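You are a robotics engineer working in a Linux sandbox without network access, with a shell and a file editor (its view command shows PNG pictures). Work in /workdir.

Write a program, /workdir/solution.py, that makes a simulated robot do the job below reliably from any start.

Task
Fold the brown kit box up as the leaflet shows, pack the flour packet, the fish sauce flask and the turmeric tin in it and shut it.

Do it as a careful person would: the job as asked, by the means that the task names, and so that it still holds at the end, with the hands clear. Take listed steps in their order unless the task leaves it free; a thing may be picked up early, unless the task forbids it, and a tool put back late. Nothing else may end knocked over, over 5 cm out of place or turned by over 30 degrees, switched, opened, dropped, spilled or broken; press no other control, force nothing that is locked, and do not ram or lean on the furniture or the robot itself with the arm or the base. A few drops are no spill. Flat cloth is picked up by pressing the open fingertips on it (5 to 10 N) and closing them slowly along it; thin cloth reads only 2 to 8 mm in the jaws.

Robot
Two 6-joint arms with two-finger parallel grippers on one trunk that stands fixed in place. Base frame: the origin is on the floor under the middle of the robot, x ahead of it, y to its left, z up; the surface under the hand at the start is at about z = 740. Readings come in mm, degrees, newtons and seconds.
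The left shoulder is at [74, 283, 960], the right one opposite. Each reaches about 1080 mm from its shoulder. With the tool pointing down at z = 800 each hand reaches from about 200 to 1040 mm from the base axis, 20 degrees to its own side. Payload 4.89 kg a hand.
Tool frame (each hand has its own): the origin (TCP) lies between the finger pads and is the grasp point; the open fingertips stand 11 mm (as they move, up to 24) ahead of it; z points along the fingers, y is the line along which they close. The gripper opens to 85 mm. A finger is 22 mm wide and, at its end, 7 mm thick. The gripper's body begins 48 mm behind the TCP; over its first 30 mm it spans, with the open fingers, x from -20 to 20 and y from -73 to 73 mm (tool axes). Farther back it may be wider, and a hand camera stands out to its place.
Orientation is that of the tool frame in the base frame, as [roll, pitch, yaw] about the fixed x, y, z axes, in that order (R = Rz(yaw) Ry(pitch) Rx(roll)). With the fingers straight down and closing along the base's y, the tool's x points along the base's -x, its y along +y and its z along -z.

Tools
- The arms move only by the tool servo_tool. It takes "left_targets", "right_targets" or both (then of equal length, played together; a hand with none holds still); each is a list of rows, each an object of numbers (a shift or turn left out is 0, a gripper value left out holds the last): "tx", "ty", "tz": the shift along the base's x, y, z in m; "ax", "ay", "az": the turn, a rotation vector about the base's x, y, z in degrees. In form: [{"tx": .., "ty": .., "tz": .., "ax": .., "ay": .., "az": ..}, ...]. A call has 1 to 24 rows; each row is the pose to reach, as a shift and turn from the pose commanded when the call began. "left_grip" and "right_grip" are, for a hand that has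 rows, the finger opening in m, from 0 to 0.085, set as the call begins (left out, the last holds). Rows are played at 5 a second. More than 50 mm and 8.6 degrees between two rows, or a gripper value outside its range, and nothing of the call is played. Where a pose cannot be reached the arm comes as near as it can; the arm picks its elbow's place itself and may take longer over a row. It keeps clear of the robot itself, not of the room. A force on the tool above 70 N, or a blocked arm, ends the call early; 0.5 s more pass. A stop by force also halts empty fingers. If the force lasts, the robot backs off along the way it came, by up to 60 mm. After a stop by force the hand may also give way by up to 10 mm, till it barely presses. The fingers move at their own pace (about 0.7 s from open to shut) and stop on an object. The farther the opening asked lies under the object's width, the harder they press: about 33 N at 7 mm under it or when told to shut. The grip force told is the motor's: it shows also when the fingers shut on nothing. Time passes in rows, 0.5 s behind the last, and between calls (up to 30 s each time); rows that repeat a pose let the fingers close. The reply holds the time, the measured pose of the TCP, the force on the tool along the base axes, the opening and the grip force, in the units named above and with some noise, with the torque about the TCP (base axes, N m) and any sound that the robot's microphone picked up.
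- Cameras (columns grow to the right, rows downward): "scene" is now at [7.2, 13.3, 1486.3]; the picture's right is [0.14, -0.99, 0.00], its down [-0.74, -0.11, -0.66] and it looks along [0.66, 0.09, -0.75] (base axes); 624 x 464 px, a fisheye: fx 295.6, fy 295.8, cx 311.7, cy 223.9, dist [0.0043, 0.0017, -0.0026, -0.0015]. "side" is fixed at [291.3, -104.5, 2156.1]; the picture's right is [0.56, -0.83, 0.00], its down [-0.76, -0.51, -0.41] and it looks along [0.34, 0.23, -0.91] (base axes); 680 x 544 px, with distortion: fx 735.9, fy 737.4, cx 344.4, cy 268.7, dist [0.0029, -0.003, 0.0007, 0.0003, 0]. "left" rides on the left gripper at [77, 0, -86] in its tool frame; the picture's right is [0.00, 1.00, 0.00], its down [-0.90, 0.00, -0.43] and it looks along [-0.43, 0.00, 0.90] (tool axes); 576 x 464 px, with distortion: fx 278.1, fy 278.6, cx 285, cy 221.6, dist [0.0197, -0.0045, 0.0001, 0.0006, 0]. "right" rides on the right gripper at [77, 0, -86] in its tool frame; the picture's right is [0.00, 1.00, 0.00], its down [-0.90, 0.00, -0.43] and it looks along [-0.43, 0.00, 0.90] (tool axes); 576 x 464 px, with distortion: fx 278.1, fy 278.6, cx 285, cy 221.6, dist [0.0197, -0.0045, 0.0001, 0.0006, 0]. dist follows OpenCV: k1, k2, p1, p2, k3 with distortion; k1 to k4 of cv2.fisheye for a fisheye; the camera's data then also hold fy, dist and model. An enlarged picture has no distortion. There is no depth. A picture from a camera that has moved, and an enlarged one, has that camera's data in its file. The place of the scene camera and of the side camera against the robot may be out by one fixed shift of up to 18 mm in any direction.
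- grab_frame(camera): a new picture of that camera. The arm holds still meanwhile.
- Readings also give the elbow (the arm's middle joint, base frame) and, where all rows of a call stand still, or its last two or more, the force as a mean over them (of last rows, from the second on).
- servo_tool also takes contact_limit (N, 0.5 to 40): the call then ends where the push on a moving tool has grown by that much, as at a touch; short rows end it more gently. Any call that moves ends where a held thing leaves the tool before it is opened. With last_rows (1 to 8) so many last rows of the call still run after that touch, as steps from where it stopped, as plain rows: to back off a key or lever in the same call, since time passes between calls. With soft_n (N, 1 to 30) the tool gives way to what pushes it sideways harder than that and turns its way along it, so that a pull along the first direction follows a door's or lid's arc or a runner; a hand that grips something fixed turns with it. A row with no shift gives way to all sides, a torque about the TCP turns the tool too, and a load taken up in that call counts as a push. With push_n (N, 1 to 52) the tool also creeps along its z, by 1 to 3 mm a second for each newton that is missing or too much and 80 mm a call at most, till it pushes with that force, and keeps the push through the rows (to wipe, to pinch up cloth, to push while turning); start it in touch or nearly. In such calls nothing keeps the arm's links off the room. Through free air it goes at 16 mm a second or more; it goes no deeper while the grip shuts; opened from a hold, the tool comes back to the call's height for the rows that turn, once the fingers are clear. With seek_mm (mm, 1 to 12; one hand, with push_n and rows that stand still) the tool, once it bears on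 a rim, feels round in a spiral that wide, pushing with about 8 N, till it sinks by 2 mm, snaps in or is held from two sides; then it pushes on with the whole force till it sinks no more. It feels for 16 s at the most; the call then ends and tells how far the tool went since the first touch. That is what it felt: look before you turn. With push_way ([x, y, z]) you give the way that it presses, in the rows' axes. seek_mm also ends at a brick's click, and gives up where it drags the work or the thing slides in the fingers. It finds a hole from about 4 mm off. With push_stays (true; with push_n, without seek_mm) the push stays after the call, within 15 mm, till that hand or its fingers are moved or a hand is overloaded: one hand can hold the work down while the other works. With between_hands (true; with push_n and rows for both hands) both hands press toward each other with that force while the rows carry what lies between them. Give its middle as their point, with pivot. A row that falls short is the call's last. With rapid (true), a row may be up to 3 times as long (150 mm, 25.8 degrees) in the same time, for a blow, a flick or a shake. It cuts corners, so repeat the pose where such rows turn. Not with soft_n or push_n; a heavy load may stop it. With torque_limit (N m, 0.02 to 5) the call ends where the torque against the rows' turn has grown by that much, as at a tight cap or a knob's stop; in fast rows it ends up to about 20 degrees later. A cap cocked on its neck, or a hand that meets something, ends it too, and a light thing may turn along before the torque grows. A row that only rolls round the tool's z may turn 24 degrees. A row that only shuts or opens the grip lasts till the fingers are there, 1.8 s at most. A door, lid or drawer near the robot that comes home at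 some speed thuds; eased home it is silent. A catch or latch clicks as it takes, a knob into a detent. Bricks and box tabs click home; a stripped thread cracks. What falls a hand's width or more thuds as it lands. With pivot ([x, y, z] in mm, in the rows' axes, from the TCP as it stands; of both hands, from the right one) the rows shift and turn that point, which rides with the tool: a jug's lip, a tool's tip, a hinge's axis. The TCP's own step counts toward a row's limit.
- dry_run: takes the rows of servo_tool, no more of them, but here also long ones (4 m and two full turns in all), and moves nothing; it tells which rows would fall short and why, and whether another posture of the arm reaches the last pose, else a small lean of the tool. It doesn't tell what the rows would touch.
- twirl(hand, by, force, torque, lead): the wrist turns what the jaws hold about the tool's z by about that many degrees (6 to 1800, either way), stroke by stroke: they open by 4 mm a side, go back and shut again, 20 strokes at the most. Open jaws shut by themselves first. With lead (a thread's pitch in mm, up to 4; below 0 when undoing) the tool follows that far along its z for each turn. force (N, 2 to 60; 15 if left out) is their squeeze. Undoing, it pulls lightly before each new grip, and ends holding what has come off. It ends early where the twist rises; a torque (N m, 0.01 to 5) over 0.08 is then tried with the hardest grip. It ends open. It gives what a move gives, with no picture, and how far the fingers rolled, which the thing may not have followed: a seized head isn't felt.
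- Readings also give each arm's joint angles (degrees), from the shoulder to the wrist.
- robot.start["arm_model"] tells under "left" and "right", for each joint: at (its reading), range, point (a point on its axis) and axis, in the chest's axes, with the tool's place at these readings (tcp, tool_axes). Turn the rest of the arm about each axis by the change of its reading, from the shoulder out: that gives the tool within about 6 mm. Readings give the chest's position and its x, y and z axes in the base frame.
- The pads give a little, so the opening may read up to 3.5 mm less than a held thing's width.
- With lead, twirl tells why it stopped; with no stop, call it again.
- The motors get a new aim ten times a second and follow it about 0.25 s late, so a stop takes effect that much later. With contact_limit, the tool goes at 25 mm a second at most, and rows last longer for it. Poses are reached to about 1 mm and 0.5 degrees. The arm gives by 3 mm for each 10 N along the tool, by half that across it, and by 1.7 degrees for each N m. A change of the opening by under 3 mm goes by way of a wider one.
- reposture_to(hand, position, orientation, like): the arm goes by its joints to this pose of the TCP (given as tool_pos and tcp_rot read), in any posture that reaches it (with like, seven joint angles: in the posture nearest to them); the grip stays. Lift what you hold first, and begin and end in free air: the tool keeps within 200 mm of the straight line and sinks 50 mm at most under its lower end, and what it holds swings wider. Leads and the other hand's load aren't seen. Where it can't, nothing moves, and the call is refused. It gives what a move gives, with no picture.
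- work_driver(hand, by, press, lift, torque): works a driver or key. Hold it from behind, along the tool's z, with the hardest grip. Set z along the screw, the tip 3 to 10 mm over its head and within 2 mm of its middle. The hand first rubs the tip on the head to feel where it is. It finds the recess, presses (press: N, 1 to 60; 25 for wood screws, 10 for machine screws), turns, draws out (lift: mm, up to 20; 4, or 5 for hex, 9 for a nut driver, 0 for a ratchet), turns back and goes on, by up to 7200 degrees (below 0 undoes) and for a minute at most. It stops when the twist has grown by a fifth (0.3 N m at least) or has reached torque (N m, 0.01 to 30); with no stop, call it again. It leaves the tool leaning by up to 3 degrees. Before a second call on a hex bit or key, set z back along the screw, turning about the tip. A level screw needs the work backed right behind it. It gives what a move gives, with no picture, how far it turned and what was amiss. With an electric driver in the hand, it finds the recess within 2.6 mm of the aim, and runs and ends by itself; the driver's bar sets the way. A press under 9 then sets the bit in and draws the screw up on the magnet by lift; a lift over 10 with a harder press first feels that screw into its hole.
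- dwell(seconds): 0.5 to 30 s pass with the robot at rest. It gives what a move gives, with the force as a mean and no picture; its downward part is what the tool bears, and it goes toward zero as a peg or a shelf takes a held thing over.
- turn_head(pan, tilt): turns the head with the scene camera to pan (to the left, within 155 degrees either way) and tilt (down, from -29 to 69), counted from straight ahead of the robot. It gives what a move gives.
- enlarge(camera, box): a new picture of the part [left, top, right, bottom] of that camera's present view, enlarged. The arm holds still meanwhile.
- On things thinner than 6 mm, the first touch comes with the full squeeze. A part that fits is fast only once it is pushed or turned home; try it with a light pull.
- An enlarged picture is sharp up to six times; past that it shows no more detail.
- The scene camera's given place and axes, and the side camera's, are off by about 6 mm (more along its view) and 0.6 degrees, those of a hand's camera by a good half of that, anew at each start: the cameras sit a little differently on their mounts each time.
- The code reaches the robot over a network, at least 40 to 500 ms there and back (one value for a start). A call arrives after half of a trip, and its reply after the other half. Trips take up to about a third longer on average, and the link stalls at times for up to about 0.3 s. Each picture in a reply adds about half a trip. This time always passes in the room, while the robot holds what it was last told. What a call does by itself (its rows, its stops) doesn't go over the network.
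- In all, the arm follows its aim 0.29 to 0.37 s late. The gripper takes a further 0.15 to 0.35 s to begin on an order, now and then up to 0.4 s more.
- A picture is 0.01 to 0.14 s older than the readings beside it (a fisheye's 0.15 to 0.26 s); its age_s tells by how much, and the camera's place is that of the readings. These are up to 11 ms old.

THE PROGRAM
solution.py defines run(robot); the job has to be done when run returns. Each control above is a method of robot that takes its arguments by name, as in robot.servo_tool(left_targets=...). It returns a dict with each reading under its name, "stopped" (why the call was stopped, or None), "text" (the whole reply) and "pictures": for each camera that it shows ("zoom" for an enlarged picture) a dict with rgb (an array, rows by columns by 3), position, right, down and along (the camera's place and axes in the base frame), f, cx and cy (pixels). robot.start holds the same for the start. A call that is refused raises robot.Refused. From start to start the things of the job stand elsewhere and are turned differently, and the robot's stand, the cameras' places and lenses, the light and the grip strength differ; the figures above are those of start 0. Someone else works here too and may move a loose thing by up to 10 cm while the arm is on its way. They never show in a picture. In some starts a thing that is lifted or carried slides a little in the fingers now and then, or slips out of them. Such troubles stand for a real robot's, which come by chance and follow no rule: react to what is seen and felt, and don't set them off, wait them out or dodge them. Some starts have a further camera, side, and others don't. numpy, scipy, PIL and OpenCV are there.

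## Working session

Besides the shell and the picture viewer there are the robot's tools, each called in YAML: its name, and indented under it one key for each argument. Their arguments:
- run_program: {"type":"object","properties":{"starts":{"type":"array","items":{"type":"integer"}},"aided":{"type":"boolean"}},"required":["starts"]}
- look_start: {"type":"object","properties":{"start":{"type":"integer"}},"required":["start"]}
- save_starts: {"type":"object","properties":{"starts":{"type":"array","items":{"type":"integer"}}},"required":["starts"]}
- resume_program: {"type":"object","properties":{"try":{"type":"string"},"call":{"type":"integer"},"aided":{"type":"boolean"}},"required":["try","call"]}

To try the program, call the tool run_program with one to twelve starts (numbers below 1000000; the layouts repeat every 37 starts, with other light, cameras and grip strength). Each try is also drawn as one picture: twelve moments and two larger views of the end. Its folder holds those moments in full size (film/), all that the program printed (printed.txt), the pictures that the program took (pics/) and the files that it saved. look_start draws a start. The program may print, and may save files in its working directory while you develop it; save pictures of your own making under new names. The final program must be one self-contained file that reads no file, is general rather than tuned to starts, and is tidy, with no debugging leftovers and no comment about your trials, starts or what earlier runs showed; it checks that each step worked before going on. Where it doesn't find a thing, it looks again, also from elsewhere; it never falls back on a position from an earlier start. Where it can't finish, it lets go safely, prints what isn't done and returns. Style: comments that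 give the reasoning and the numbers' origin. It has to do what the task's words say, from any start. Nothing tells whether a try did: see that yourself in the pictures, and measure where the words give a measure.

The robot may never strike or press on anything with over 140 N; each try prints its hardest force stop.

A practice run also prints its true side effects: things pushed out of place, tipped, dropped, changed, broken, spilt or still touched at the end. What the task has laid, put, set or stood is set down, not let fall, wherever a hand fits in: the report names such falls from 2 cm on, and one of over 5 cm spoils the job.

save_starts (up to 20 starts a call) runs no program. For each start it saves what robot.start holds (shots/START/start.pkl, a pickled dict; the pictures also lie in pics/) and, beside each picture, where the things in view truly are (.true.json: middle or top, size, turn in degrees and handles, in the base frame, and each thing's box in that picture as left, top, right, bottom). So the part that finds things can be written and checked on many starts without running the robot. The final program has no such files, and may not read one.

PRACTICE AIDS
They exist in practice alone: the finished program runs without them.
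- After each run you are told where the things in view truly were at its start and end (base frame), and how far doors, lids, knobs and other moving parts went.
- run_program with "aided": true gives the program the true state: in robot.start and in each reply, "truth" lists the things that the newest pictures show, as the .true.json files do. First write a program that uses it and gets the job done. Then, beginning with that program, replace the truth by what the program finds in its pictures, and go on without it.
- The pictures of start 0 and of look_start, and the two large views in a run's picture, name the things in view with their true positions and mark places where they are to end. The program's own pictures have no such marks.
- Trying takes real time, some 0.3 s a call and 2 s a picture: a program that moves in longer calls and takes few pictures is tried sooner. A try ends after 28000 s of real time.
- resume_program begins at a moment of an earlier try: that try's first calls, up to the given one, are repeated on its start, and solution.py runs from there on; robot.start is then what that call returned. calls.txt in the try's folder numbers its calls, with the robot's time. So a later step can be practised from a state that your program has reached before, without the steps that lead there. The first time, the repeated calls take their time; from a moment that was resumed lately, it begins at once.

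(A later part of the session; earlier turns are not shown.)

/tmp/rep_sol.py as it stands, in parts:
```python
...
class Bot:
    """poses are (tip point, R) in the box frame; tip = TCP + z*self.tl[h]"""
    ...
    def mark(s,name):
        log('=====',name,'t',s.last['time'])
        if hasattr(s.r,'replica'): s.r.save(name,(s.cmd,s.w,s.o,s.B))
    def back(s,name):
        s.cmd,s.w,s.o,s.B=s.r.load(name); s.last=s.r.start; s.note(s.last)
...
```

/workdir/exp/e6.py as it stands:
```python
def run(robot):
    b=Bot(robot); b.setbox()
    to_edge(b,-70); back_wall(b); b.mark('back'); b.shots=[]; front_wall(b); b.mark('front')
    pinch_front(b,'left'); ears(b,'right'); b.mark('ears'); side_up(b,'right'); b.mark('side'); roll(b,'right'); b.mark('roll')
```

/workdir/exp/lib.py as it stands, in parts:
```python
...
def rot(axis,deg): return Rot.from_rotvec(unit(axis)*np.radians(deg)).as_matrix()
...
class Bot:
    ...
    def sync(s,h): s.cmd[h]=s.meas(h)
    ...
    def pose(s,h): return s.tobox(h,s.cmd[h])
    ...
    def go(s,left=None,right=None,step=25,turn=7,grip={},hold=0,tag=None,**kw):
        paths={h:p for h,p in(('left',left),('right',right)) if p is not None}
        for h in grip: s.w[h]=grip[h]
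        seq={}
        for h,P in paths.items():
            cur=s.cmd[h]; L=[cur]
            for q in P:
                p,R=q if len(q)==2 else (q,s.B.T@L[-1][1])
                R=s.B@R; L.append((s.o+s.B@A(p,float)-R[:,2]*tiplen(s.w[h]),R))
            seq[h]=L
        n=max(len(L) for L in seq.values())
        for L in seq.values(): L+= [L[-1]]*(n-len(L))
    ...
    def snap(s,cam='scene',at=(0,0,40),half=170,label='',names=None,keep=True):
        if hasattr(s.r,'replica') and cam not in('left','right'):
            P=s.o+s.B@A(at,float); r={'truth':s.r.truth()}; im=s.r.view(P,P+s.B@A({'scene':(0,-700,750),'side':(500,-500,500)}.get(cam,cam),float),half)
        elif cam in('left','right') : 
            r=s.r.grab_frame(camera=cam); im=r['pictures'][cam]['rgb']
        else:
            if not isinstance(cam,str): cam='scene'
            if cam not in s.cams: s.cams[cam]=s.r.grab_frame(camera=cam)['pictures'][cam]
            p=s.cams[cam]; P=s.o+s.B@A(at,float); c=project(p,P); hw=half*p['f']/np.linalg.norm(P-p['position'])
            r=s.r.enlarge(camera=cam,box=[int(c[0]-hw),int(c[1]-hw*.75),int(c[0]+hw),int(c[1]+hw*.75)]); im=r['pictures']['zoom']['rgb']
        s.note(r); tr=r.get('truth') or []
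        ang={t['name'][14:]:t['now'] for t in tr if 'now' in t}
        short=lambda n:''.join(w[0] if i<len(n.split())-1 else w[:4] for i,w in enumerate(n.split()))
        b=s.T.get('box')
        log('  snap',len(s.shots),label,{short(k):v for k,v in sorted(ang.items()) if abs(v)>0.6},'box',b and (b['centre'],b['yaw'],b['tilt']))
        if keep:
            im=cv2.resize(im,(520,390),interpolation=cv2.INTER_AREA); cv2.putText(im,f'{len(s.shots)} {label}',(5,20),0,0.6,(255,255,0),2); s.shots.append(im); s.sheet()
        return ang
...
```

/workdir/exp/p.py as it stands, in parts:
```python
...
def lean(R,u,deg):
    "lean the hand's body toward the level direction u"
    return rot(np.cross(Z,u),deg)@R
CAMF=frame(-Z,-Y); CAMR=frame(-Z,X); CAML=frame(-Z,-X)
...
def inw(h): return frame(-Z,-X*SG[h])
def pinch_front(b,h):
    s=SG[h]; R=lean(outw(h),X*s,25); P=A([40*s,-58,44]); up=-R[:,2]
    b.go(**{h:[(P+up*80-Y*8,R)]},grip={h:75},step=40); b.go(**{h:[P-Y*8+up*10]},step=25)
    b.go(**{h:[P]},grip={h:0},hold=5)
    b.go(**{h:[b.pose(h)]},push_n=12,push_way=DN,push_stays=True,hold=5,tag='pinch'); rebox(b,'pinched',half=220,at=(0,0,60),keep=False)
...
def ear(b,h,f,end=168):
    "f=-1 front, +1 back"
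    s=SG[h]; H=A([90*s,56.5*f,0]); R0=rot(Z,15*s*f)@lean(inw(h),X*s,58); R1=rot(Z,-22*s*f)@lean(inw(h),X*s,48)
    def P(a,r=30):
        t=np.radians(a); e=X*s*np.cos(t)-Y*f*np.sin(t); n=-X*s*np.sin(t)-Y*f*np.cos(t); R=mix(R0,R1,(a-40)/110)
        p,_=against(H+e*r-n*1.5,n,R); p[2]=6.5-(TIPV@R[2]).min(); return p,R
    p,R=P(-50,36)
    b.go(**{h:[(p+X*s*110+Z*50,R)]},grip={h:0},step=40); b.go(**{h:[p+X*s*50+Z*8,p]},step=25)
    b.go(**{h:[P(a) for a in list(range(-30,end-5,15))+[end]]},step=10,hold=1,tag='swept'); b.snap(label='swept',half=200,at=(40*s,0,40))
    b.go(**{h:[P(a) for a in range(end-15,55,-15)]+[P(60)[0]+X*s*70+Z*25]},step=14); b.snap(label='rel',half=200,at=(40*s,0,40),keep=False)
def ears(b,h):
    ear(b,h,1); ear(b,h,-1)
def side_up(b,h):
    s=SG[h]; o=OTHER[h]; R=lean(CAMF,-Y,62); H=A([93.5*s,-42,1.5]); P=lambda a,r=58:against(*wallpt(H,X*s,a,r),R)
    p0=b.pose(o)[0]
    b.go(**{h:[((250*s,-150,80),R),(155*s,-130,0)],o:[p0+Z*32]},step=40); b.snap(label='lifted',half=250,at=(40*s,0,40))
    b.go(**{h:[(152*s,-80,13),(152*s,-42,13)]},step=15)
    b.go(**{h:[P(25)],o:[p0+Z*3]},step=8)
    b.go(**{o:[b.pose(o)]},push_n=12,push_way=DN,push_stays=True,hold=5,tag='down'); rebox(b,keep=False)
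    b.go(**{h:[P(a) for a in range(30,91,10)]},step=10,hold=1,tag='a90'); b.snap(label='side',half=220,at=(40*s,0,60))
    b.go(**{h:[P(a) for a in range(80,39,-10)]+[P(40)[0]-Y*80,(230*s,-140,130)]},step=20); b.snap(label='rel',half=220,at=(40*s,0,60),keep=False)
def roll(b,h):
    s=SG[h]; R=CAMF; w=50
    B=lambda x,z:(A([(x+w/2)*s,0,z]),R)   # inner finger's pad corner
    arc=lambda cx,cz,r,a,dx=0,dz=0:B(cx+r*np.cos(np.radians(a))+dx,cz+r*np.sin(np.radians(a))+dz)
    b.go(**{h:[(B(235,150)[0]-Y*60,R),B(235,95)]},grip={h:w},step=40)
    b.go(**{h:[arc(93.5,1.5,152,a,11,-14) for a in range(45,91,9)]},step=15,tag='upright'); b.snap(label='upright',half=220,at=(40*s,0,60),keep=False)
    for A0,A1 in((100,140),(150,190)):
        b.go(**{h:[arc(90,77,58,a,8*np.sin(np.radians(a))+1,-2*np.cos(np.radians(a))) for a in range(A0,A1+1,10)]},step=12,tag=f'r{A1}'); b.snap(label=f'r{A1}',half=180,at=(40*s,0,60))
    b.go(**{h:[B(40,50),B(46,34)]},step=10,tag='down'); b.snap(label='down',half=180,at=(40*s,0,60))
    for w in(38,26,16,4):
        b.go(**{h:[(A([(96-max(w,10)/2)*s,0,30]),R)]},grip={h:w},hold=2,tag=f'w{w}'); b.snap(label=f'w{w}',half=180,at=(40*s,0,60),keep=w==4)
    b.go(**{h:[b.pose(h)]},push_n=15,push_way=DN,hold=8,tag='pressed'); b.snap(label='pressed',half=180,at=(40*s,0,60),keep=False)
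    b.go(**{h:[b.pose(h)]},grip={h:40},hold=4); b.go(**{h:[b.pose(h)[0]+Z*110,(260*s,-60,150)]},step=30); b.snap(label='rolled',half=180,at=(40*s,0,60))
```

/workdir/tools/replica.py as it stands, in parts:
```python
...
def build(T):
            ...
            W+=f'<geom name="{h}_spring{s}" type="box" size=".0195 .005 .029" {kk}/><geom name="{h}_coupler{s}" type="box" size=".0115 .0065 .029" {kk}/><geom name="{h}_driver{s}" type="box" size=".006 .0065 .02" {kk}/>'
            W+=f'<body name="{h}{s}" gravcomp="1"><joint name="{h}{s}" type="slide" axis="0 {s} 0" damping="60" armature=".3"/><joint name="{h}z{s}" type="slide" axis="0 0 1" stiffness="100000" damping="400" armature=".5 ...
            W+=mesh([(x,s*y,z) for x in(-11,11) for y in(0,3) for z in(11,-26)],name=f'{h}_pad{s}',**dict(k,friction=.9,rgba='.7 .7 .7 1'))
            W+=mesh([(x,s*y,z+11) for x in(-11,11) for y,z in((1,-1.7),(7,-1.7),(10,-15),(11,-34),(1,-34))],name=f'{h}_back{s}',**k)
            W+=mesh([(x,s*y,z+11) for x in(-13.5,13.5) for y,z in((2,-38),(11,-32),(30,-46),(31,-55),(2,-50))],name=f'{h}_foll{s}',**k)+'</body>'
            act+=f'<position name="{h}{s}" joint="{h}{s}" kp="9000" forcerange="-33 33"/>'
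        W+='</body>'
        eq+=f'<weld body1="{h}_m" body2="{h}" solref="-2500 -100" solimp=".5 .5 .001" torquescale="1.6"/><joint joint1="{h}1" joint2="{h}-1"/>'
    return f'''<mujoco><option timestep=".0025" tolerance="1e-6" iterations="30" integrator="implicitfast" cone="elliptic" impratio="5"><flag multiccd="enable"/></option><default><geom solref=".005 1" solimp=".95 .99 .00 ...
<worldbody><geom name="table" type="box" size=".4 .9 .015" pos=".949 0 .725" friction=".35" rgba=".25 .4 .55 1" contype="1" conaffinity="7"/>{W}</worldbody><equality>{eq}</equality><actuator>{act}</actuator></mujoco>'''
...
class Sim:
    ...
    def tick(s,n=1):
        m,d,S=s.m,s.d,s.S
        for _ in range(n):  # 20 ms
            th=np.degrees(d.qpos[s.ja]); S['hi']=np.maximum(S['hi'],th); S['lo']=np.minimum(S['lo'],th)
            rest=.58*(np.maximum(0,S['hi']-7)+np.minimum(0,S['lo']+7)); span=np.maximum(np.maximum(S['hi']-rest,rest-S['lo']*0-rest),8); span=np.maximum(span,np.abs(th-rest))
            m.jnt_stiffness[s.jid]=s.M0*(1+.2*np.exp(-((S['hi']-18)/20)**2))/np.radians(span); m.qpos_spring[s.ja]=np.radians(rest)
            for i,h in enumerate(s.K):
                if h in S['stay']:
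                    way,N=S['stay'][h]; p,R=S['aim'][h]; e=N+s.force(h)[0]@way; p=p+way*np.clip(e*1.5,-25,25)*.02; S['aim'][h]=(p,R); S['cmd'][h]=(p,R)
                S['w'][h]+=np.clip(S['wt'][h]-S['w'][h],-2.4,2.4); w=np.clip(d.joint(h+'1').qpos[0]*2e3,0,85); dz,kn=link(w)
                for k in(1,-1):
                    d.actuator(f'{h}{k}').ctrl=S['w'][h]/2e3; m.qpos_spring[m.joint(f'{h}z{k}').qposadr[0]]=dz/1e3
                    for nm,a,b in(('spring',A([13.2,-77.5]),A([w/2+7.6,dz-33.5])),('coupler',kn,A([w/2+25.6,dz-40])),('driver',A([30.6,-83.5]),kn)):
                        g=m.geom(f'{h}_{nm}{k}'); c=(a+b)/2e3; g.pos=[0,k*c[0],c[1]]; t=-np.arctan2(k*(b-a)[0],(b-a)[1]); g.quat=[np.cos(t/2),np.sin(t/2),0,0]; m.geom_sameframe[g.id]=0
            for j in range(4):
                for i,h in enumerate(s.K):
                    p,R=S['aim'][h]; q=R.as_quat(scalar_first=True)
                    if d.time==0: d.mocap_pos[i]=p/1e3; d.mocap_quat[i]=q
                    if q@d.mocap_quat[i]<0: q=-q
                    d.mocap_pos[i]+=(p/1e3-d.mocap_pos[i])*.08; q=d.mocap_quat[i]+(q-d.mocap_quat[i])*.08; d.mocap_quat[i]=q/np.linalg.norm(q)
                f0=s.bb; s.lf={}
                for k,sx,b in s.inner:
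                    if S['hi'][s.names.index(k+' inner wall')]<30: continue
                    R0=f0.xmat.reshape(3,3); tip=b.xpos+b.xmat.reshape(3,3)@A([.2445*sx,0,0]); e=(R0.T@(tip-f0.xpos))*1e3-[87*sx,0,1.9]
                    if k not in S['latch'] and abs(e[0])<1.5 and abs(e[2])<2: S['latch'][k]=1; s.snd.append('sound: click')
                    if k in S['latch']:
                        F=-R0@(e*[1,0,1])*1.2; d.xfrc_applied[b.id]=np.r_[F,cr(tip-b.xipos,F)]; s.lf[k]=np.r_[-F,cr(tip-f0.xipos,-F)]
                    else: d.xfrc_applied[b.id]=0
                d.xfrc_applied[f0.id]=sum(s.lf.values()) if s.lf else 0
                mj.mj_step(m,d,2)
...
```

View /tmp/rep/sheet0.jpg

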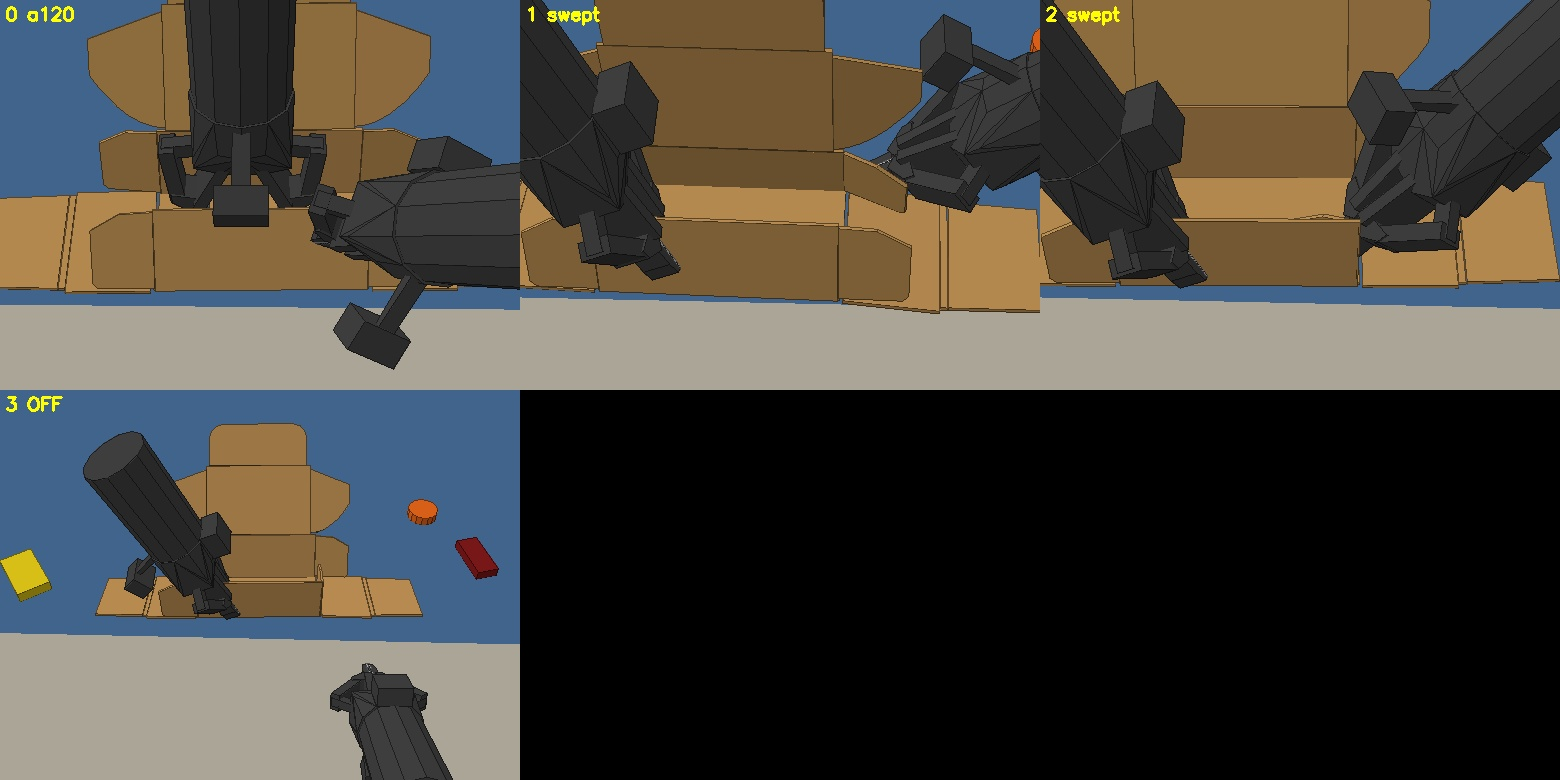

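```bash
cd /workdir && python3 - <<'E'
s=open('exp/p.py').read()
s=s.replace("R0=rot(Z,15*s*f)@lean(inw(h),X*s,58); R1=rot(Z,-22*s*f)@lean(inw(h),X*s,48)","Rr=rot(Z,40*s*(f>0))@inw(h); R0=rot(Z,10*s*f)@lean(Rr,X*s,58); R1=rot(Z,-25*s*f)@lean(Rr,X*s,50)")
s=s.replace("    p0=b.pose(o)[0]\n","    b.sync(o); p0=b.pose(o)[0]\n")
open('exp/p.py','w').write(s)
s=open('exp/lib.py').read()
s=s.replace("        for h in grip: s.w[h]=grip[h]\n","        for h in grip: s.w[h]=grip[h]\n")
open('exp/lib.py','w').write(s)
s=open('tools/replica.py').read()
s=s.replace('impratio="5"','impratio="60"')
open('tools/replica.py','w').write(s)
E
./rep exp/p.py exp/e6.py | sed -n '/===== front/,$p'
```

```text
===== front t 66.5
pinch t 74.7 l tip[-40.1 -57.8  41.9] err[0. 0. 0.] F[ 0.  -0.7 12.3] w2.8
  snap 1 pinched {'bwall': 84.8, 'fwall': 89.7, 'lbear': -7.5, 'lid': -23.9, 'rbear': -7.6} box ([619.2, 77.0, 741.4], -84.4, 0.0)
   >> force stop ['  ~ Lpad/front_wall:35 Rfoll/right_back_ear:15 Rback/right_back_ear:35 Lbase/lid:2 Lbase/tuck:1 Rcoupler/right_back_ear:64']
swept t 82.6 r tip[104.5  29.7  18.3] err[0. 0. 0.] F[33.7 13.8  8.6] w-1.4
  snap 1 swept {'bwall': 137.5, 'fwall': 96.7, 'lbear': -8.4, 'lid': -42.4, 'rbear': 1.7, 'rowall': -1.3, 'rwtop': 1.0} box ([607.2, 77.9, 742.0], -87.6, 0.4)
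   >> force stop ['  ~ Lpad/front_wall:37 Lbase/lid:3 Rcoupler/right_back_ear:53 Rback/right_back_ear:18 Rfoll/right_back_ear:19 Lbase/tuck:1 Rcam/right_lid_wing:2']
  snap 2 rel {'bwall': 136.3, 'fwall': 95.7, 'lbear': -7.9, 'lowall': 1.5, 'lid': -40.4, 'rbear': 6.9, 'rowall': -5.0, 'rwtop': 3.5} box ([608.6, 78.8, 743.7], -87.1, 1.4)
   >>  ['  ~ Lpad/front_wall:61 Lbase/tuck:2 Rcoupler/right_back_ear:10 Rback/right_back_ear:24 Rfoll/right_back_ear:23 Lbbox/tuck:1 Lspring/front_wall:39 Lback/front_wall:1']
   >>  ['  ~ Rback/right_front_ear:3']
swept t 90.6 r tip[ 62.  -39.7  13.5] err[-0.8  0.2 -1.4] F[1.1 2.1 0.4] w-0.1
  snap 2 swept {'bwall': 84.7, 'fwall': 90.0, 'lbear': -7.5, 'lid': -24.0, 'rbear': -7.4, 'rfear': 165.9} box ([618.4, 77.7, 741.5], -84.4, 0.0)
   >>  ['  ~ Rback/right_front_ear:2']
  snap 3 rel {'bwall': 84.8, 'fwall': 89.9, 'lbear': -7.5, 'lid': -23.9, 'rbear': -7.4, 'rfear': 92.2} box ([618.6, 77.7, 741.5], -84.3, 0.1)
===== ears t 93.8
  snap 3 lifted {'bwall': 81.8, 'fwall': 75.4, 'lbear': -7.6, 'lowall': 1.7, 'lid': -24.4, 'rbear': -7.5, 'rfear': 92.2} box ([617.2, 74.5, 758.9], -84.2, 14.9)
   >>  ['  ~ Rback/right_outer_wall:6']
   >>  ['  ~ Rback/right_outer_wall:4']
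down t 104.4 l tip[-39.5 -56.6  36.9] err[0. 0. 0.] F[ 3.4  3.9 15.5] w2.7
  snap 4  {'bwall': 76.8, 'fwall': 89.8, 'lbear': -7.5, 'lowall': 2.6, 'lid': -24.2, 'rbear': -16.5, 'rfear': 92.2, 'rowall': 25.1} box ([620.0, 73.9, 745.9], -83.9, 2.7)
   >>  ['  ~ Rback/right_outer_wall:6']
a90 t 107.8 r tip[101.  -42.3  58.8] err[-1.  -0.3 -0.7] F[ 5.6 -0.1 -1.8] w-1.0
  snap 4 side {'bwall': 54.9, 'fwall': 90.1, 'lbear': -4.7, 'lowall': 1.8, 'lid': -24.7, 'rbear': -13.8, 'rfear': 94.0, 'rowall': 90.6} box ([618.9, 74.5, 744.2], -84.3, 1.7)
   >>  ['  ~ Rback/right_outer_wall:5']
  snap 5 rel {'bwall': 68.2, 'fwall': 90.4, 'lbear': -7.5, 'lid': -24.4, 'rbear': -16.5, 'rfear': 92.2, 'rowall': 42.0} box ([618.7, 75.2, 741.9], -84.3, 0.4)
===== side t 111.6
   >>  ['  ~ Rback/right_inner_wall:2']
upright t 117.6 r tip[128.1  -0.1 138.5] err[-1.4 -0.1 -1. ] F[0.9 0.3 0.4] w49.8
  snap 5 upright {'bwall': 55.9, 'fwall': 90.9, 'lbear': -7.6, 'lid': -24.7, 'rbear': -12.4, 'rfear': 92.2, 'riwall': 3.8, 'rowall': 85.8, 'rwtop': 4.1} box ([619.2, 75.8, 742.5], -84.0, 1.0)
   >>  ['  ~ Rback/right_inner_wall:2']
r140 t 119.4 r tip[ 75.4  -0.1 115. ] err[-1.4 -0.1 -0.9] F[1.6 0.1 1.1] w49.7
  snap 5 r140 {'bwall': 53.8, 'fwall': 90.5, 'lbear': -7.6, 'lid': -24.7, 'rbear': -9.5, 'rfear': 93.1, 'riwall': 7.7, 'rowall': 90.5, 'rwtop': 42.2} box ([619.2, 75.9, 742.0], -84.0, 0.6)
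   >>  ['  ~ Rback/right_inner_wall:2 Rback/right_wall_top:22']
r190 t 121.0 r tip[56.5 -0.1 72.7] err[-1.  -0.1  3.8] F[-1.2 -7.3 48.7] w50.0
  snap 6 r190 {'bwall': 53.0, 'fwall': 90.0, 'lbear': -6.6, 'lid': -24.8, 'rbear': -5.9, 'rfear': 90.0, 'riwall': 3.2, 'rowall': 90.7, 'rwtop': 107.3} box ([619.0, 75.9, 741.4], -84.1, 0.1)
   >> force stop ['  ~ Rback/right_wall_top:52']
down t 121.3 r tip[56.8 -0.2 73.2] err[0. 0. 0.] F[-3.7 -7.7 33.9] w49.9
  snap 7 down {'bwall': 53.1, 'fwall': 90.0, 'lbear': -6.6, 'lid': -24.8, 'rbear': -6.0, 'rfear': 90.1, 'riwall': 2.8, 'rowall': 90.6, 'rwtop': 105.7} box ([618.9, 75.8, 741.4], -84.2, 0.1)
   >> force stop ['  ~ Rback/right_wall_top:72']
w38 t 121.7 r tip[61.5 -0.5 72.5] err[0. 0. 0.] F[ 3.2 14.8 40.5] w38.1
  snap 8 w38 {'bwall': 53.2, 'fwall': 89.9, 'lbear': -6.8, 'lid': -24.6, 'rbear': -5.8, 'rfear': 90.2, 'riwall': 3.1, 'rowall': 90.8, 'rwtop': 108.6} box ([618.9, 75.9, 741.4], -84.2, 0.1)
   >> force stop ['  ~ Rback/right_wall_top:41 Rback/right_inner_wall:50']
w26 t 122.0 r tip[64.2 -0.6 69.7] err[0. 0. 0.] F[-4.  15.  37.4] w25.8
  snap 8 w26 {'bwall': 52.6, 'fwall': 89.9, 'lbear': -6.4, 'lid': -25.1, 'rbear': -5.7, 'rfear': 90.2, 'riwall': 4.9, 'rowall': 91.0, 'rwtop': 116.4} box ([618.9, 76.0, 741.4], -84.2, 0.1)
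   >> force stop ['  ~ Rback/right_inner_wall:41 Rfoll/right_wall_top:46 Rfoll/right_inner_wall:1']
w16 t 122.6 r tip[78.8 -0.5 40.1] err[0. 0. 0.] F[-27.7   3.   20.5] w14.2
  snap 8 w16 {'bwall': 53.5, 'fwall': 89.5, 'lbear': -7.0, 'lid': -24.8, 'rbear': -6.3, 'rfear': 89.1, 'riwall': 69.7, 'rowall': 89.0, 'rwtop': 103.4} box ([618.9, 63.8, 741.5], -86.6, 0.1)
   >> force stop ['  ~ Rfoll/right_wall_top:62 Rback/right_inner_wall:7 Rfoll/right_inner_wall:12']
w4 t 123.1 r tip[84.1 -0.7 39.2] err[0. 0. 0.] F[-22.5   7.7  24.2] w2.5
  snap 8 w4 {'bwall': 53.2, 'fwall': 89.3, 'lbear': -6.8, 'lid': -24.8, 'rbear': -6.1, 'rfear': 89.1, 'riwall': 69.3, 'rowall': 89.0, 'rwtop': 103.6} box ([618.7, 63.6, 741.4], -86.6, 0.1)
   >>  ['  ~ Rfoll/right_wall_top:25 Rback/right_inner_wall:7']
pressed t 125.5 r tip[83.4 -0.3 39.8] err[0. 0. 0.] F[-14.7   2.8  14.6] w3.1
  snap 9 pressed {'bwall': 54.1, 'fwall': 89.2, 'lbear': -7.1, 'lid': -24.8, 'rbear': -6.5, 'rfear': 89.3, 'riwall': 68.8, 'rowall': 89.5, 'rwtop': 101.8} box ([618.9, 62.5, 741.5], -86.5, 0.1)
   >>  ['  ~ Rfoll/right_wall_top:34 Rback/right_inner_wall:19']
   >>  ['  ~ Rfoll/right_wall_top:23 Rback/right_inner_wall:19']
  snap 9 rolled {'bwall': 68.7, 'fwall': 90.0, 'lbear': -7.5, 'lid': -24.5, 'rbear': -17.5, 'rfear': 92.2, 'riwall': 39.9, 'rowall': 43.4, 'rwtop': 70.9} box ([621.2, 51.5, 741.9], -84.3, 0.3)
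===== roll t 129.9
```

View /tmp/rep/sheet0.jpg

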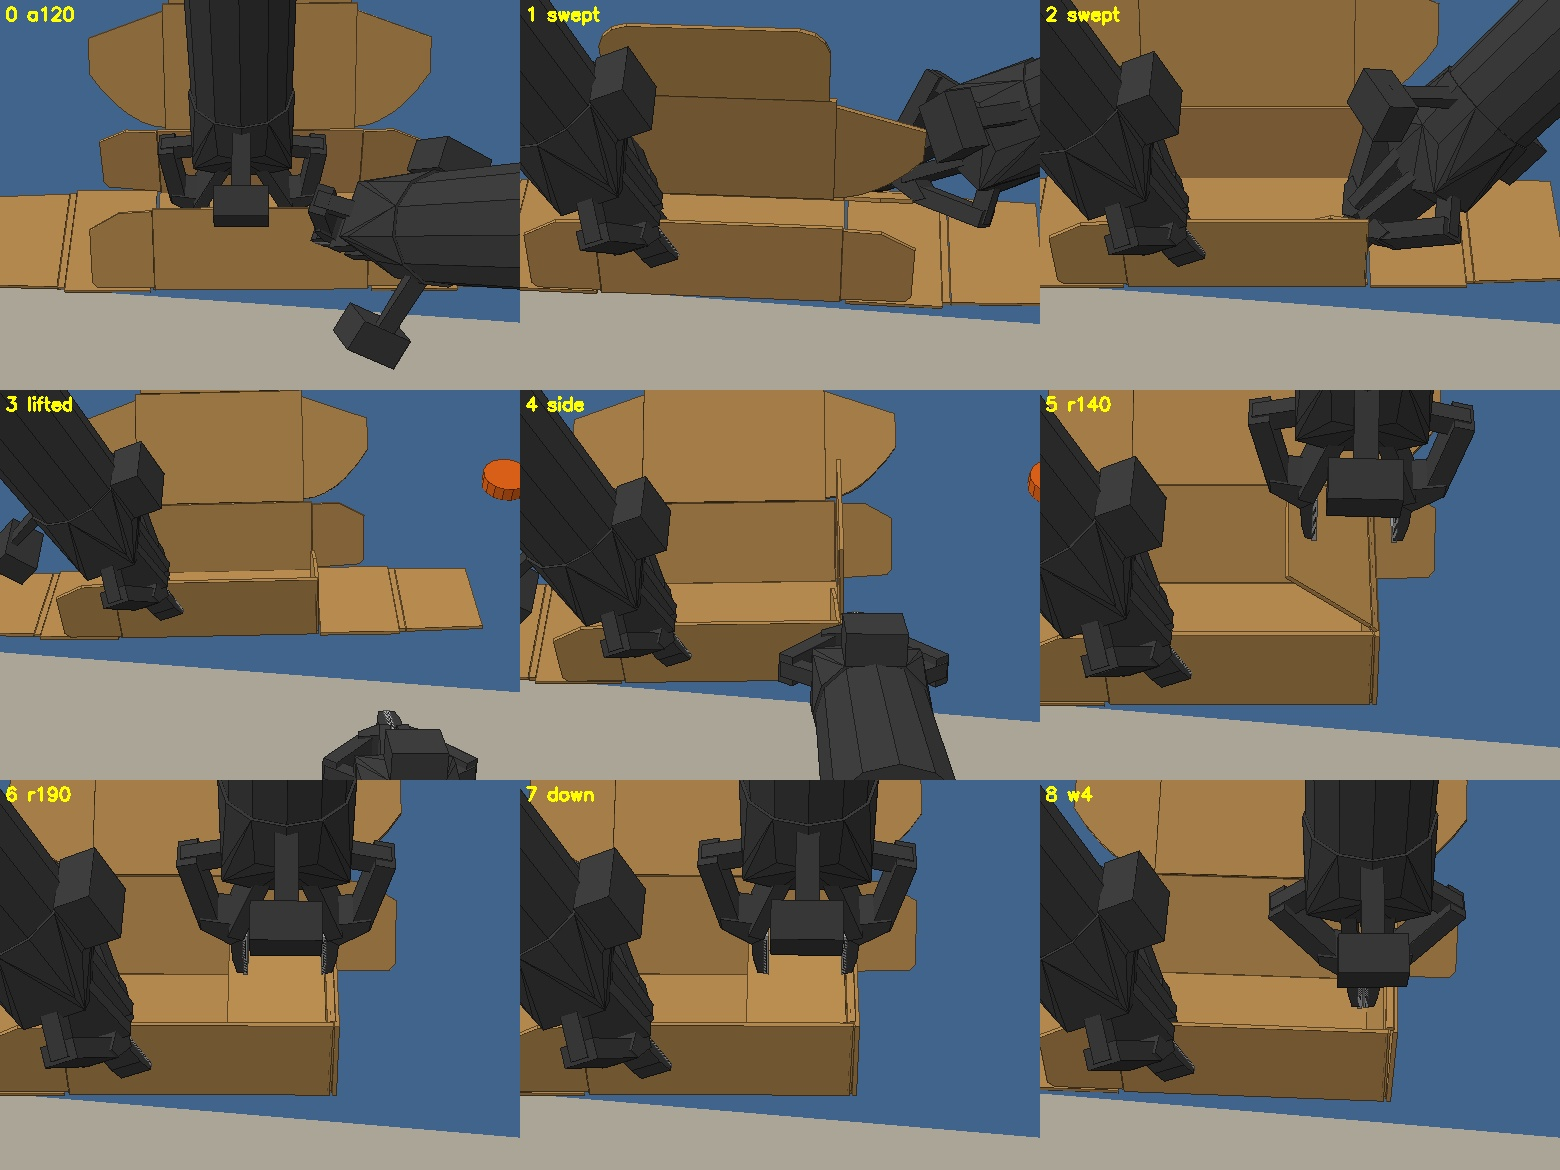

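```bash
cd /workdir && python3 - <<'E'
s=open('exp/p.py').read()
s=s.replace("Rr=rot(Z,40*s*(f>0))@inw(h); R0=rot(Z,10*s*f)@lean(Rr,X*s,58); R1=rot(Z,-25*s*f)@lean(Rr,X*s,50)","R0=rot(Z,6*s*f)@lean(inw(h),X*s,60); R1=rot(Z,-25*s*f)@lean(inw(h),X*s,50)")
s=s.replace("    def P(a,r=30):\n","    def P(a):\n        r=np.interp(a,[-45,0,30,100],[56,42,40,30])\n")
s=s.replace("p,R=P(-50,36)","p,R=P(-45)")
s=s.replace("R=CAMF; w=50","R=CAMF; w=60").replace("((100,140),(150,190))","((100,130),(140,160))").replace("[B(40,50),B(46,34)]","[B(38,80),B(38,40)]").replace("for w in(38,26,16,4)","for w in(46,32,20,4)").replace("(96-max(w,10)/2)*s,0,30]","(96-max(w,10)/2)*s,0,40]")
open('exp/p.py','w').write(s)
E
cat > exp/r.py <<'E'
def run(robot):
    b=Bot(robot); b.back('front')
    pinch_front(b,'left'); ears(b,'right'); b.mark('ears'); side_up(b,'right'); b.mark('side'); roll(b,'right'); b.mark('roll')
E
./rep exp/p.py exp/r.py
```

```text
replica 59 calls 137 s; real 38 peak 165
   >>  ['  ~ Lpad/front_wall:31']
pinch t 74.7 l tip[-40.1 -57.8  42.2] err[0. 0. 0.] F[-1.4  4.7 12. ] w2.7
  snap 0 pinched {'bwall': 84.7, 'fwall': 89.8, 'lbear': -7.5, 'lid': -24.0, 'rbear': -7.6} box ([619.2, 77.1, 741.5], -84.4, 0.0)
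   >>  ['  ~ Lpad/front_wall:53 Rback/right_back_ear:55 Rcoupler/right_back_ear:23']
swept t 86.1 r tip[62.9 39.7 15.1] err[ 0.1 -0.2  0.1] F[ 1.  -1.7  1.6] w-0.2
  snap 0 swept {'bwall': 71.9, 'fwall': 89.9, 'lbear': -7.6, 'lid': -24.4, 'rbear': 153.0} box ([619.0, 79.0, 741.4], -83.9, 0.0)
   >>  ['  ~ Rback/right_back_ear:2']
  snap 1 rel {'bwall': 84.9, 'fwall': 90.0, 'lbear': -7.5, 'lid': -24.0, 'rbear': 77.4} box ([618.5, 78.4, 741.5], -84.3, 0.1)
   >>  ['  ~ Rback/right_front_ear:3 Rfoll/right_back_ear:1']
swept t 97.7 r tip[ 63.  -39.7  15. ] err[0.1 0.2 0.1] F[1.2 1.6 1.1] w-0.2
  snap 1 swept {'bwall': 81.8, 'fwall': 90.0, 'lbear': -7.5, 'lid': -24.1, 'rbear': 86.6, 'rfear': 165.1} box ([618.4, 78.5, 741.5], -84.3, 0.1)
   >>  ['  ~ Rback/right_front_ear:3 Rfoll/right_back_ear:7']
  snap 2 rel {'bwall': 84.9, 'fwall': 90.1, 'lbear': -7.5, 'lid': -24.0, 'rbear': 77.4, 'rfear': 91.7} box ([618.5, 78.5, 741.5], -84.2, 0.1)
===== ears t 100.9
  snap 2 lifted {'bwall': 81.9, 'fwall': 74.7, 'lbear': -7.5, 'lid': -24.5, 'rbear': 77.4, 'rfear': 91.7} box ([616.7, 77.8, 756.9], -84.3, 15.2)
   >>  ['  ~ Rback/right_outer_wall:2']
   >>  ['  ~ Rback/right_outer_wall:5']
   >>  ['  ~ Rback/right_outer_wall:3']
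down t 111.5 l tip[-39.5 -56.6  38.6] err[0. 0. 0.] F[ 0.7 -1.8 11.7] w2.7
  snap 3  {'bwall': 84.9, 'fwall': 89.8, 'lbear': -7.5, 'lowall': 2.5, 'lid': -24.0, 'rbear': 77.4, 'rfear': 91.7, 'rowall': 25.8} box ([620.0, 76.0, 745.4], -83.8, 2.4)
   >>  ['  ~ Rback/right_outer_wall:4']
a90 t 114.9 r tip[102.3 -42.   59.4] err[ 0.3 -0.  -0.1] F[ 2.7  0.9 -0.1] w-0.5
  snap 3 side {'bwall': 85.3, 'fwall': 90.0, 'lbear': -7.5, 'lowall': 1.1, 'lid': -24.0, 'rbear': 89.9, 'rfear': 91.7, 'rowall': 90.4} box ([618.7, 76.6, 743.0], -84.2, 1.0)
   >>  ['  ~ Rback/right_outer_wall:2 Rback/right_wall_top:1']
  snap 4 rel {'bwall': 83.6, 'fwall': 90.0, 'lbear': -7.5, 'lid': -24.0, 'rbear': 80.6, 'rfear': 91.7, 'rowall': 46.7} box ([618.6, 77.4, 741.5], -84.3, 0.0)
===== side t 118.7
   >>  ['  ~ Rback/right_inner_wall:2']
upright t 124.7 r tip[134.6  -0.  139.5] err[ 0.1 -0.   0. ] F[ 0.7 -0.3  0.3] w59.9
  snap 4 upright {'bwall': 85.5, 'fwall': 90.0, 'lbear': -7.5, 'lid': -24.0, 'rbear': 88.8, 'rfear': 91.7, 'riwall': 3.2, 'rowall': 86.0, 'rwtop': 3.4} box ([618.9, 77.6, 741.5], -84.1, 0.1)
   >>  ['  ~ Rback/right_inner_wall:2']
r130 t 126.3 r tip[ 90.   -0.  122.9] err[ 0.1 -0.   0.2] F[ 1.4 -0.8  1.7] w59.7
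  snap 4 r130 {'bwall': 85.8, 'fwall': 89.9, 'lbear': -7.5, 'lid': -23.9, 'rbear': 90.0, 'rfear': 92.0, 'riwall': 8.3, 'rowall': 90.5, 'rwtop': 30.6} box ([619.1, 77.8, 741.5], -84.0, 0.1)
   >>  ['  ~ Rback/right_inner_wall:2']
r160 t 127.5 r tip[69.3 -0.1 98.9] err[ 0.1 -0.1  0.2] F[ 0.7 -1.8  1.8] w59.9
  snap 5 r160 {'bwall': 86.0, 'fwall': 89.9, 'lbear': -7.5, 'lid': -23.9, 'rbear': 89.9, 'rfear': 91.8, 'riwall': 7.5, 'rowall': 90.4, 'rwtop': 60.5} box ([618.8, 77.7, 741.5], -84.2, 0.1)
down t 129.3 r tip[67.9 -0.1 40.2] err[-0.1 -0.1  0.2] F[-0.5 -1.8  2.4] w60.2
  snap 6 down {'bwall': 86.8, 'fwall': 90.0, 'lbear': -7.5, 'lid': -23.9, 'rbear': 89.8, 'rfear': 89.9, 'riwall': 28.3, 'rowall': 89.1, 'rwtop': 98.3} box ([618.5, 77.4, 741.4], -84.3, 0.1)
w46 t 130.5 r tip[72.8 -0.1 40.2] err[-0.2 -0.1  0.2] F[-1.4 -2.2  2.1] w46.3
  snap 7 w46 {'bwall': 86.8, 'fwall': 90.0, 'lbear': -7.5, 'lid': -23.9, 'rbear': 89.3, 'rfear': 89.4, 'riwall': 36.3, 'rowall': 89.2, 'rwtop': 98.2} box ([618.5, 77.2, 741.5], -84.4, 0.1)
w32 t 131.7 r tip[79.7 -0.1 40.1] err[-0.3 -0.1  0.1] F[-2.4 -2.5  1.5] w32.4
  snap 7 w32 {'bwall': 86.8, 'fwall': 90.0, 'lbear': -7.5, 'lid': -23.9, 'rbear': 89.3, 'rfear': 89.3, 'riwall': 52.4, 'rowall': 89.2, 'rwtop': 95.7} box ([618.6, 77.0, 741.5], -84.5, 0.1)
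w20 t 132.9 r tip[85.6  0.1 40. ] err[-0.4  0.1 -0. ] F[-3.8  0.9 -0.7] w20.6
  snap 7 w20 {'bwall': 86.7, 'fwall': 89.9, 'lbear': -7.5, 'lid': -23.9, 'rbear': 89.3, 'rfear': 89.4, 'riwall': 70.1, 'rowall': 89.4, 'rwtop': 94.3} box ([618.7, 76.9, 741.5], -84.4, 0.1)
   >>  ['sound: click', '  ~ Rpad/right_outer_wall:36']
w4 t 134.1 r tip[90.2  0.1 40.1] err[-0.8  0.1  0.1] F[-10.8   0.6   0.3] w9.2
  snap 7 w4 {'bwall': 86.5, 'fwall': 90.0, 'lbear': -7.5, 'lid': -23.9, 'rbear': 89.3, 'rfear': 89.4, 'riwall': 84.2, 'rowall': 89.7, 'rwtop': 96.0} box ([618.7, 76.5, 741.5], -84.4, 0.1)
pressed t 136.5 r tip[90.7 -0.2 39.2] err[0. 0. 0.] F[-1.4 -5.5 16.6] w8.9
  snap 8 pressed {'bwall': 86.6, 'fwall': 90.0, 'lbear': -7.5, 'lid': -23.9, 'rbear': 89.4, 'rfear': 89.4, 'riwall': 83.1, 'rowall': 89.8, 'rwtop': 97.0} box ([618.3, 75.9, 741.4], -84.4, 0.1)
   >> force stop ['  ~ Lpad/front_wall:145 Rpad/right_outer_wall:260 Rpad/right_inner_wall:36 Lback/front_wall:108 Rback/right_outer_wall:129 Rspring/right_inner_wall:90 Rback/right_inner_wall:229 Rfoll/right_inner_wall:218']
   >> force stop ['  ~ Lpad/box:201 Lpad/front_wall:177 Rback/right_inner_wall:272 Rfoll/right_inner_wall:287 Lback/front_wall:75 Rbbox/right_lid_wing:1 Rfoll/right_back_ear:7 Rfoll/right_front_ear:3']
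  snap 8 rolled {'bwall': 90.8, 'fwall': 90.8, 'lbear': -7.6, 'liwall': 2.9, 'lowall': 1.2, 'lwtop': 3.3, 'lid': -25.3, 'rbear': 88.6, 'rfear': 88.6, 'riwall': 119.2, 'rowall': 89.3, 'rwtop': 47.3} box ([618.2, 88.9, 785.8], -86.6, 13.7)
===== roll t 137.4
```

```bash
cd /workdir && sed -i 's/F=-R0@(e\*\[1,0,1\])\*1.2;/F=-R0@np.clip(e*[1,0,1],-8,8)*.35;/' tools/replica.py && sed -i 's/b.shots=\[\]; //' exp/e6.py && ./mk exp/p.py exp/e6.py
```

```text
IK call 14 right [ 6. 81.  1. 64. 36. 69.] 13
IK call 14 right [ 6. 79.  1. 60. 38. 65.] 13
IK call 14 right [ 7. 79. -1. 56. 39. 62.] 11
IK call 14 right [ 7. 76.  2. 55. 41. 59.] 9
mock ok 59 calls 144 s
```

run_program:
  starts: [0]
  aided: true

```text
start 0: the program crashed; ended at 14 s after 7 calls; force stops 0; side effects: none; picture: runs/013_start0/film.png
truly, at the start (base frame, mm): brown kit box middle [691.0, 68.0, 741.0], turned -90.0 degrees; flour packet middle [664.0, 453.0, 748.0], turned -146.0 degrees; brown kit box inside top [695.0, 68.0, 743.0], turned -90.0 degrees; fish sauce flask middle [724.0, -288.0, 748.0], turned -164.0 degrees; turmeric tin middle [838.0, -215.0, 748.0], turned -55.0 degrees; brown kit box left inner wall middle [692.0, 277.0, 741.0], turned to 0.0 degrees (shut 90.0, open 0.0); brown kit box right front ear middle [599.0, -47.0, 741.0], turned to -0.0 degrees (shut 90.0, open 0.0); brown kit box left wall top middle [692.0, 238.0, 741.0], turned to 0.0 degrees (shut 90.0, open 0.0); brown kit box right inner wall middle [690.0, -141.0, 741.0], turned to 0.0 degrees (shut 90.0, open 0.0); brown kit box left front ear middle [600.0, 184.0, 741.0], turned to -0.0 degrees (shut 90.0, open 0.0); brown kit box right wall top middle [691.0, -102.0, 741.0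], turned to 0.0 degrees (shut 90.0, open 0.0); brown kit box left outer wall middle [691.0, 198.0, 741.0], turned to -0.0 degrees (shut 90.0, open 0.0); brown kit box right outer wall middle [691.0, -62.0, 741.0], turned to -0.0 degrees (shut 90.0, open 0.0); brown kit box front wall middle [598.0, 69.0, 741.0], turned to -0.0 degrees (shut 90.0, open 0.0); brown kit box left back ear middle [783.0, 183.0, 741.0], turned to 0.0 degrees (shut 90.0, open 0.0); brown kit box right back ear middle [782.0, -47.0, 741.0], turned to 0.0 degrees (shut 90.0, open 0.0)
truly, at the end (base frame, mm): brown kit box middle [623.0, 67.0, 741.0], turned -89.0 degrees; flour packet middle [664.0, 453.0, 748.0], turned -146.0 degrees; brown kit box inside top [627.0, 67.0, 743.0], turned -89.0 degrees; fish sauce flask middle [724.0, -288.0, 748.0], turned -164.0 degrees; turmeric tin middle [838.0, -215.0, 748.0], turned -55.0 degrees; brown kit box back wall middle [716.0, 69.0, 742.0], turned to 0.0 degrees (shut 90.0, open 0.0); brown kit box front wall middle [531.0, 66.0, 742.0], turned to 0.3 degrees (shut 90.0, open 0.0); brown kit box left outer wall middle [622.0, 197.0, 742.0], turned to 0.0 degrees (shut 90.0, open 0.0); brown kit box right outer wall middle [625.0, -63.0, 742.0], turned to 0.0 degrees (shut 90.0, open 0.0); brown kit box left back ear middle [713.0, 184.0, 742.0], turned to 0.0 degrees (shut 90.0, open 0.0); brown kit box left front ear middle [530.0, 181.0, 742.0], turned to 0.0 degrees (shut 90.0, open 0.0); brown kit box right back ear middle [716.0, -47.0, 742.0], turned to 0.3 degrees (shut 90.0, open 0.0); brown kit box right front ear middle [533.0, -49.0, 742.0], turned to 0.0 degrees (shut 90.0, open 0.0); brown kit box left wall top middle [621.0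, 237.0, 742.0], turned to -0.0 degrees (shut 90.0, open 0.0); brown kit box right wall top middle [625.0, -102.0, 742.0], turned to -0.0 degrees (shut 90.0, open 0.0); brown kit box lid middle [808.0, 70.0, 742.0], turned to -0.0 degrees (shut 90.0, open 0.0)
truly, parts that move: brown kit box left inner wall turns from 90 (shut) to 0 (open) degrees: 0 at the start, 0 to 0 on the way, 0 at the end; brown kit box right front ear turns from 90 (shut) to 0 (open) degrees: -0 at the start, -0 to -0 on the way, 0 at the end; brown kit box left wall top turns from 90 (shut) to 0 (open) degrees: 0 at the start, 0 to 0 on the way, -0 at the end; brown kit box right inner wall turns from 90 (shut) to 0 (open) degrees: 0 at the start, 0 to 0 on the way, 0 at the end; brown kit box left front ear turns from 90 (shut) to 0 (open) degrees: -0 at the start, -0 to -0 on the way, 0 at the end; brown kit box right wall top turns from 90 (shut) to 0 (open) degrees: 0 at the start, 0 to 0 on the way, -0 at the end; brown kit box left outer wall turns from 90 (shut) to 0 (open) degrees: -0 at the start, -0 to 0.2 on the way, 0 at the end; brown kit box right outer wall turns from 90 (shut) to 0 (open) degrees: -0 at the start, -0 to 0.1 on the way, 0 at the end
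Traceback (most recent call last):
  File "solution.py", line 214, in run
    to_edge(b,-70); back_wall(b); b.mark('back'); front_wall(b); b.mark('front')
    ~~~~~~~^^^^^^^
  File "solution.py", line 141, in to_edge
    b.go(left=[b.pose('left')[0]+Z*30]); rebox(b,'edge',keep=False)
                                         ~~~~~^^^^^^^^^^^^^^^^^^^^^
  File "solution.py", line 136, in rebox
    b.snap(label=label,**k); b.setbox()
    ~~~~~~^^^^^^^^^^^^^^^^^
  File "solution.py", line 89, in snap
    P=s.o+s.B@A(at,float); r={'truth':s.r.truth()}; im=s.r.view(P,P+s.B@A({'scene':(0,-700,750),'side':(500,-500,500)}.get(cam,cam),float),half)
                                      ~~~~~~~~~^^
Refused: no such method
```

```bash
cd /workdir && sed -i "s/hasattr(s.r,'replica')/type(s.r).__name__=='Sim'/g" exp/lib.py && ./mk exp/p.py exp/e6.py | tail -1
```

```text
mock ok 59 calls 144 s
```

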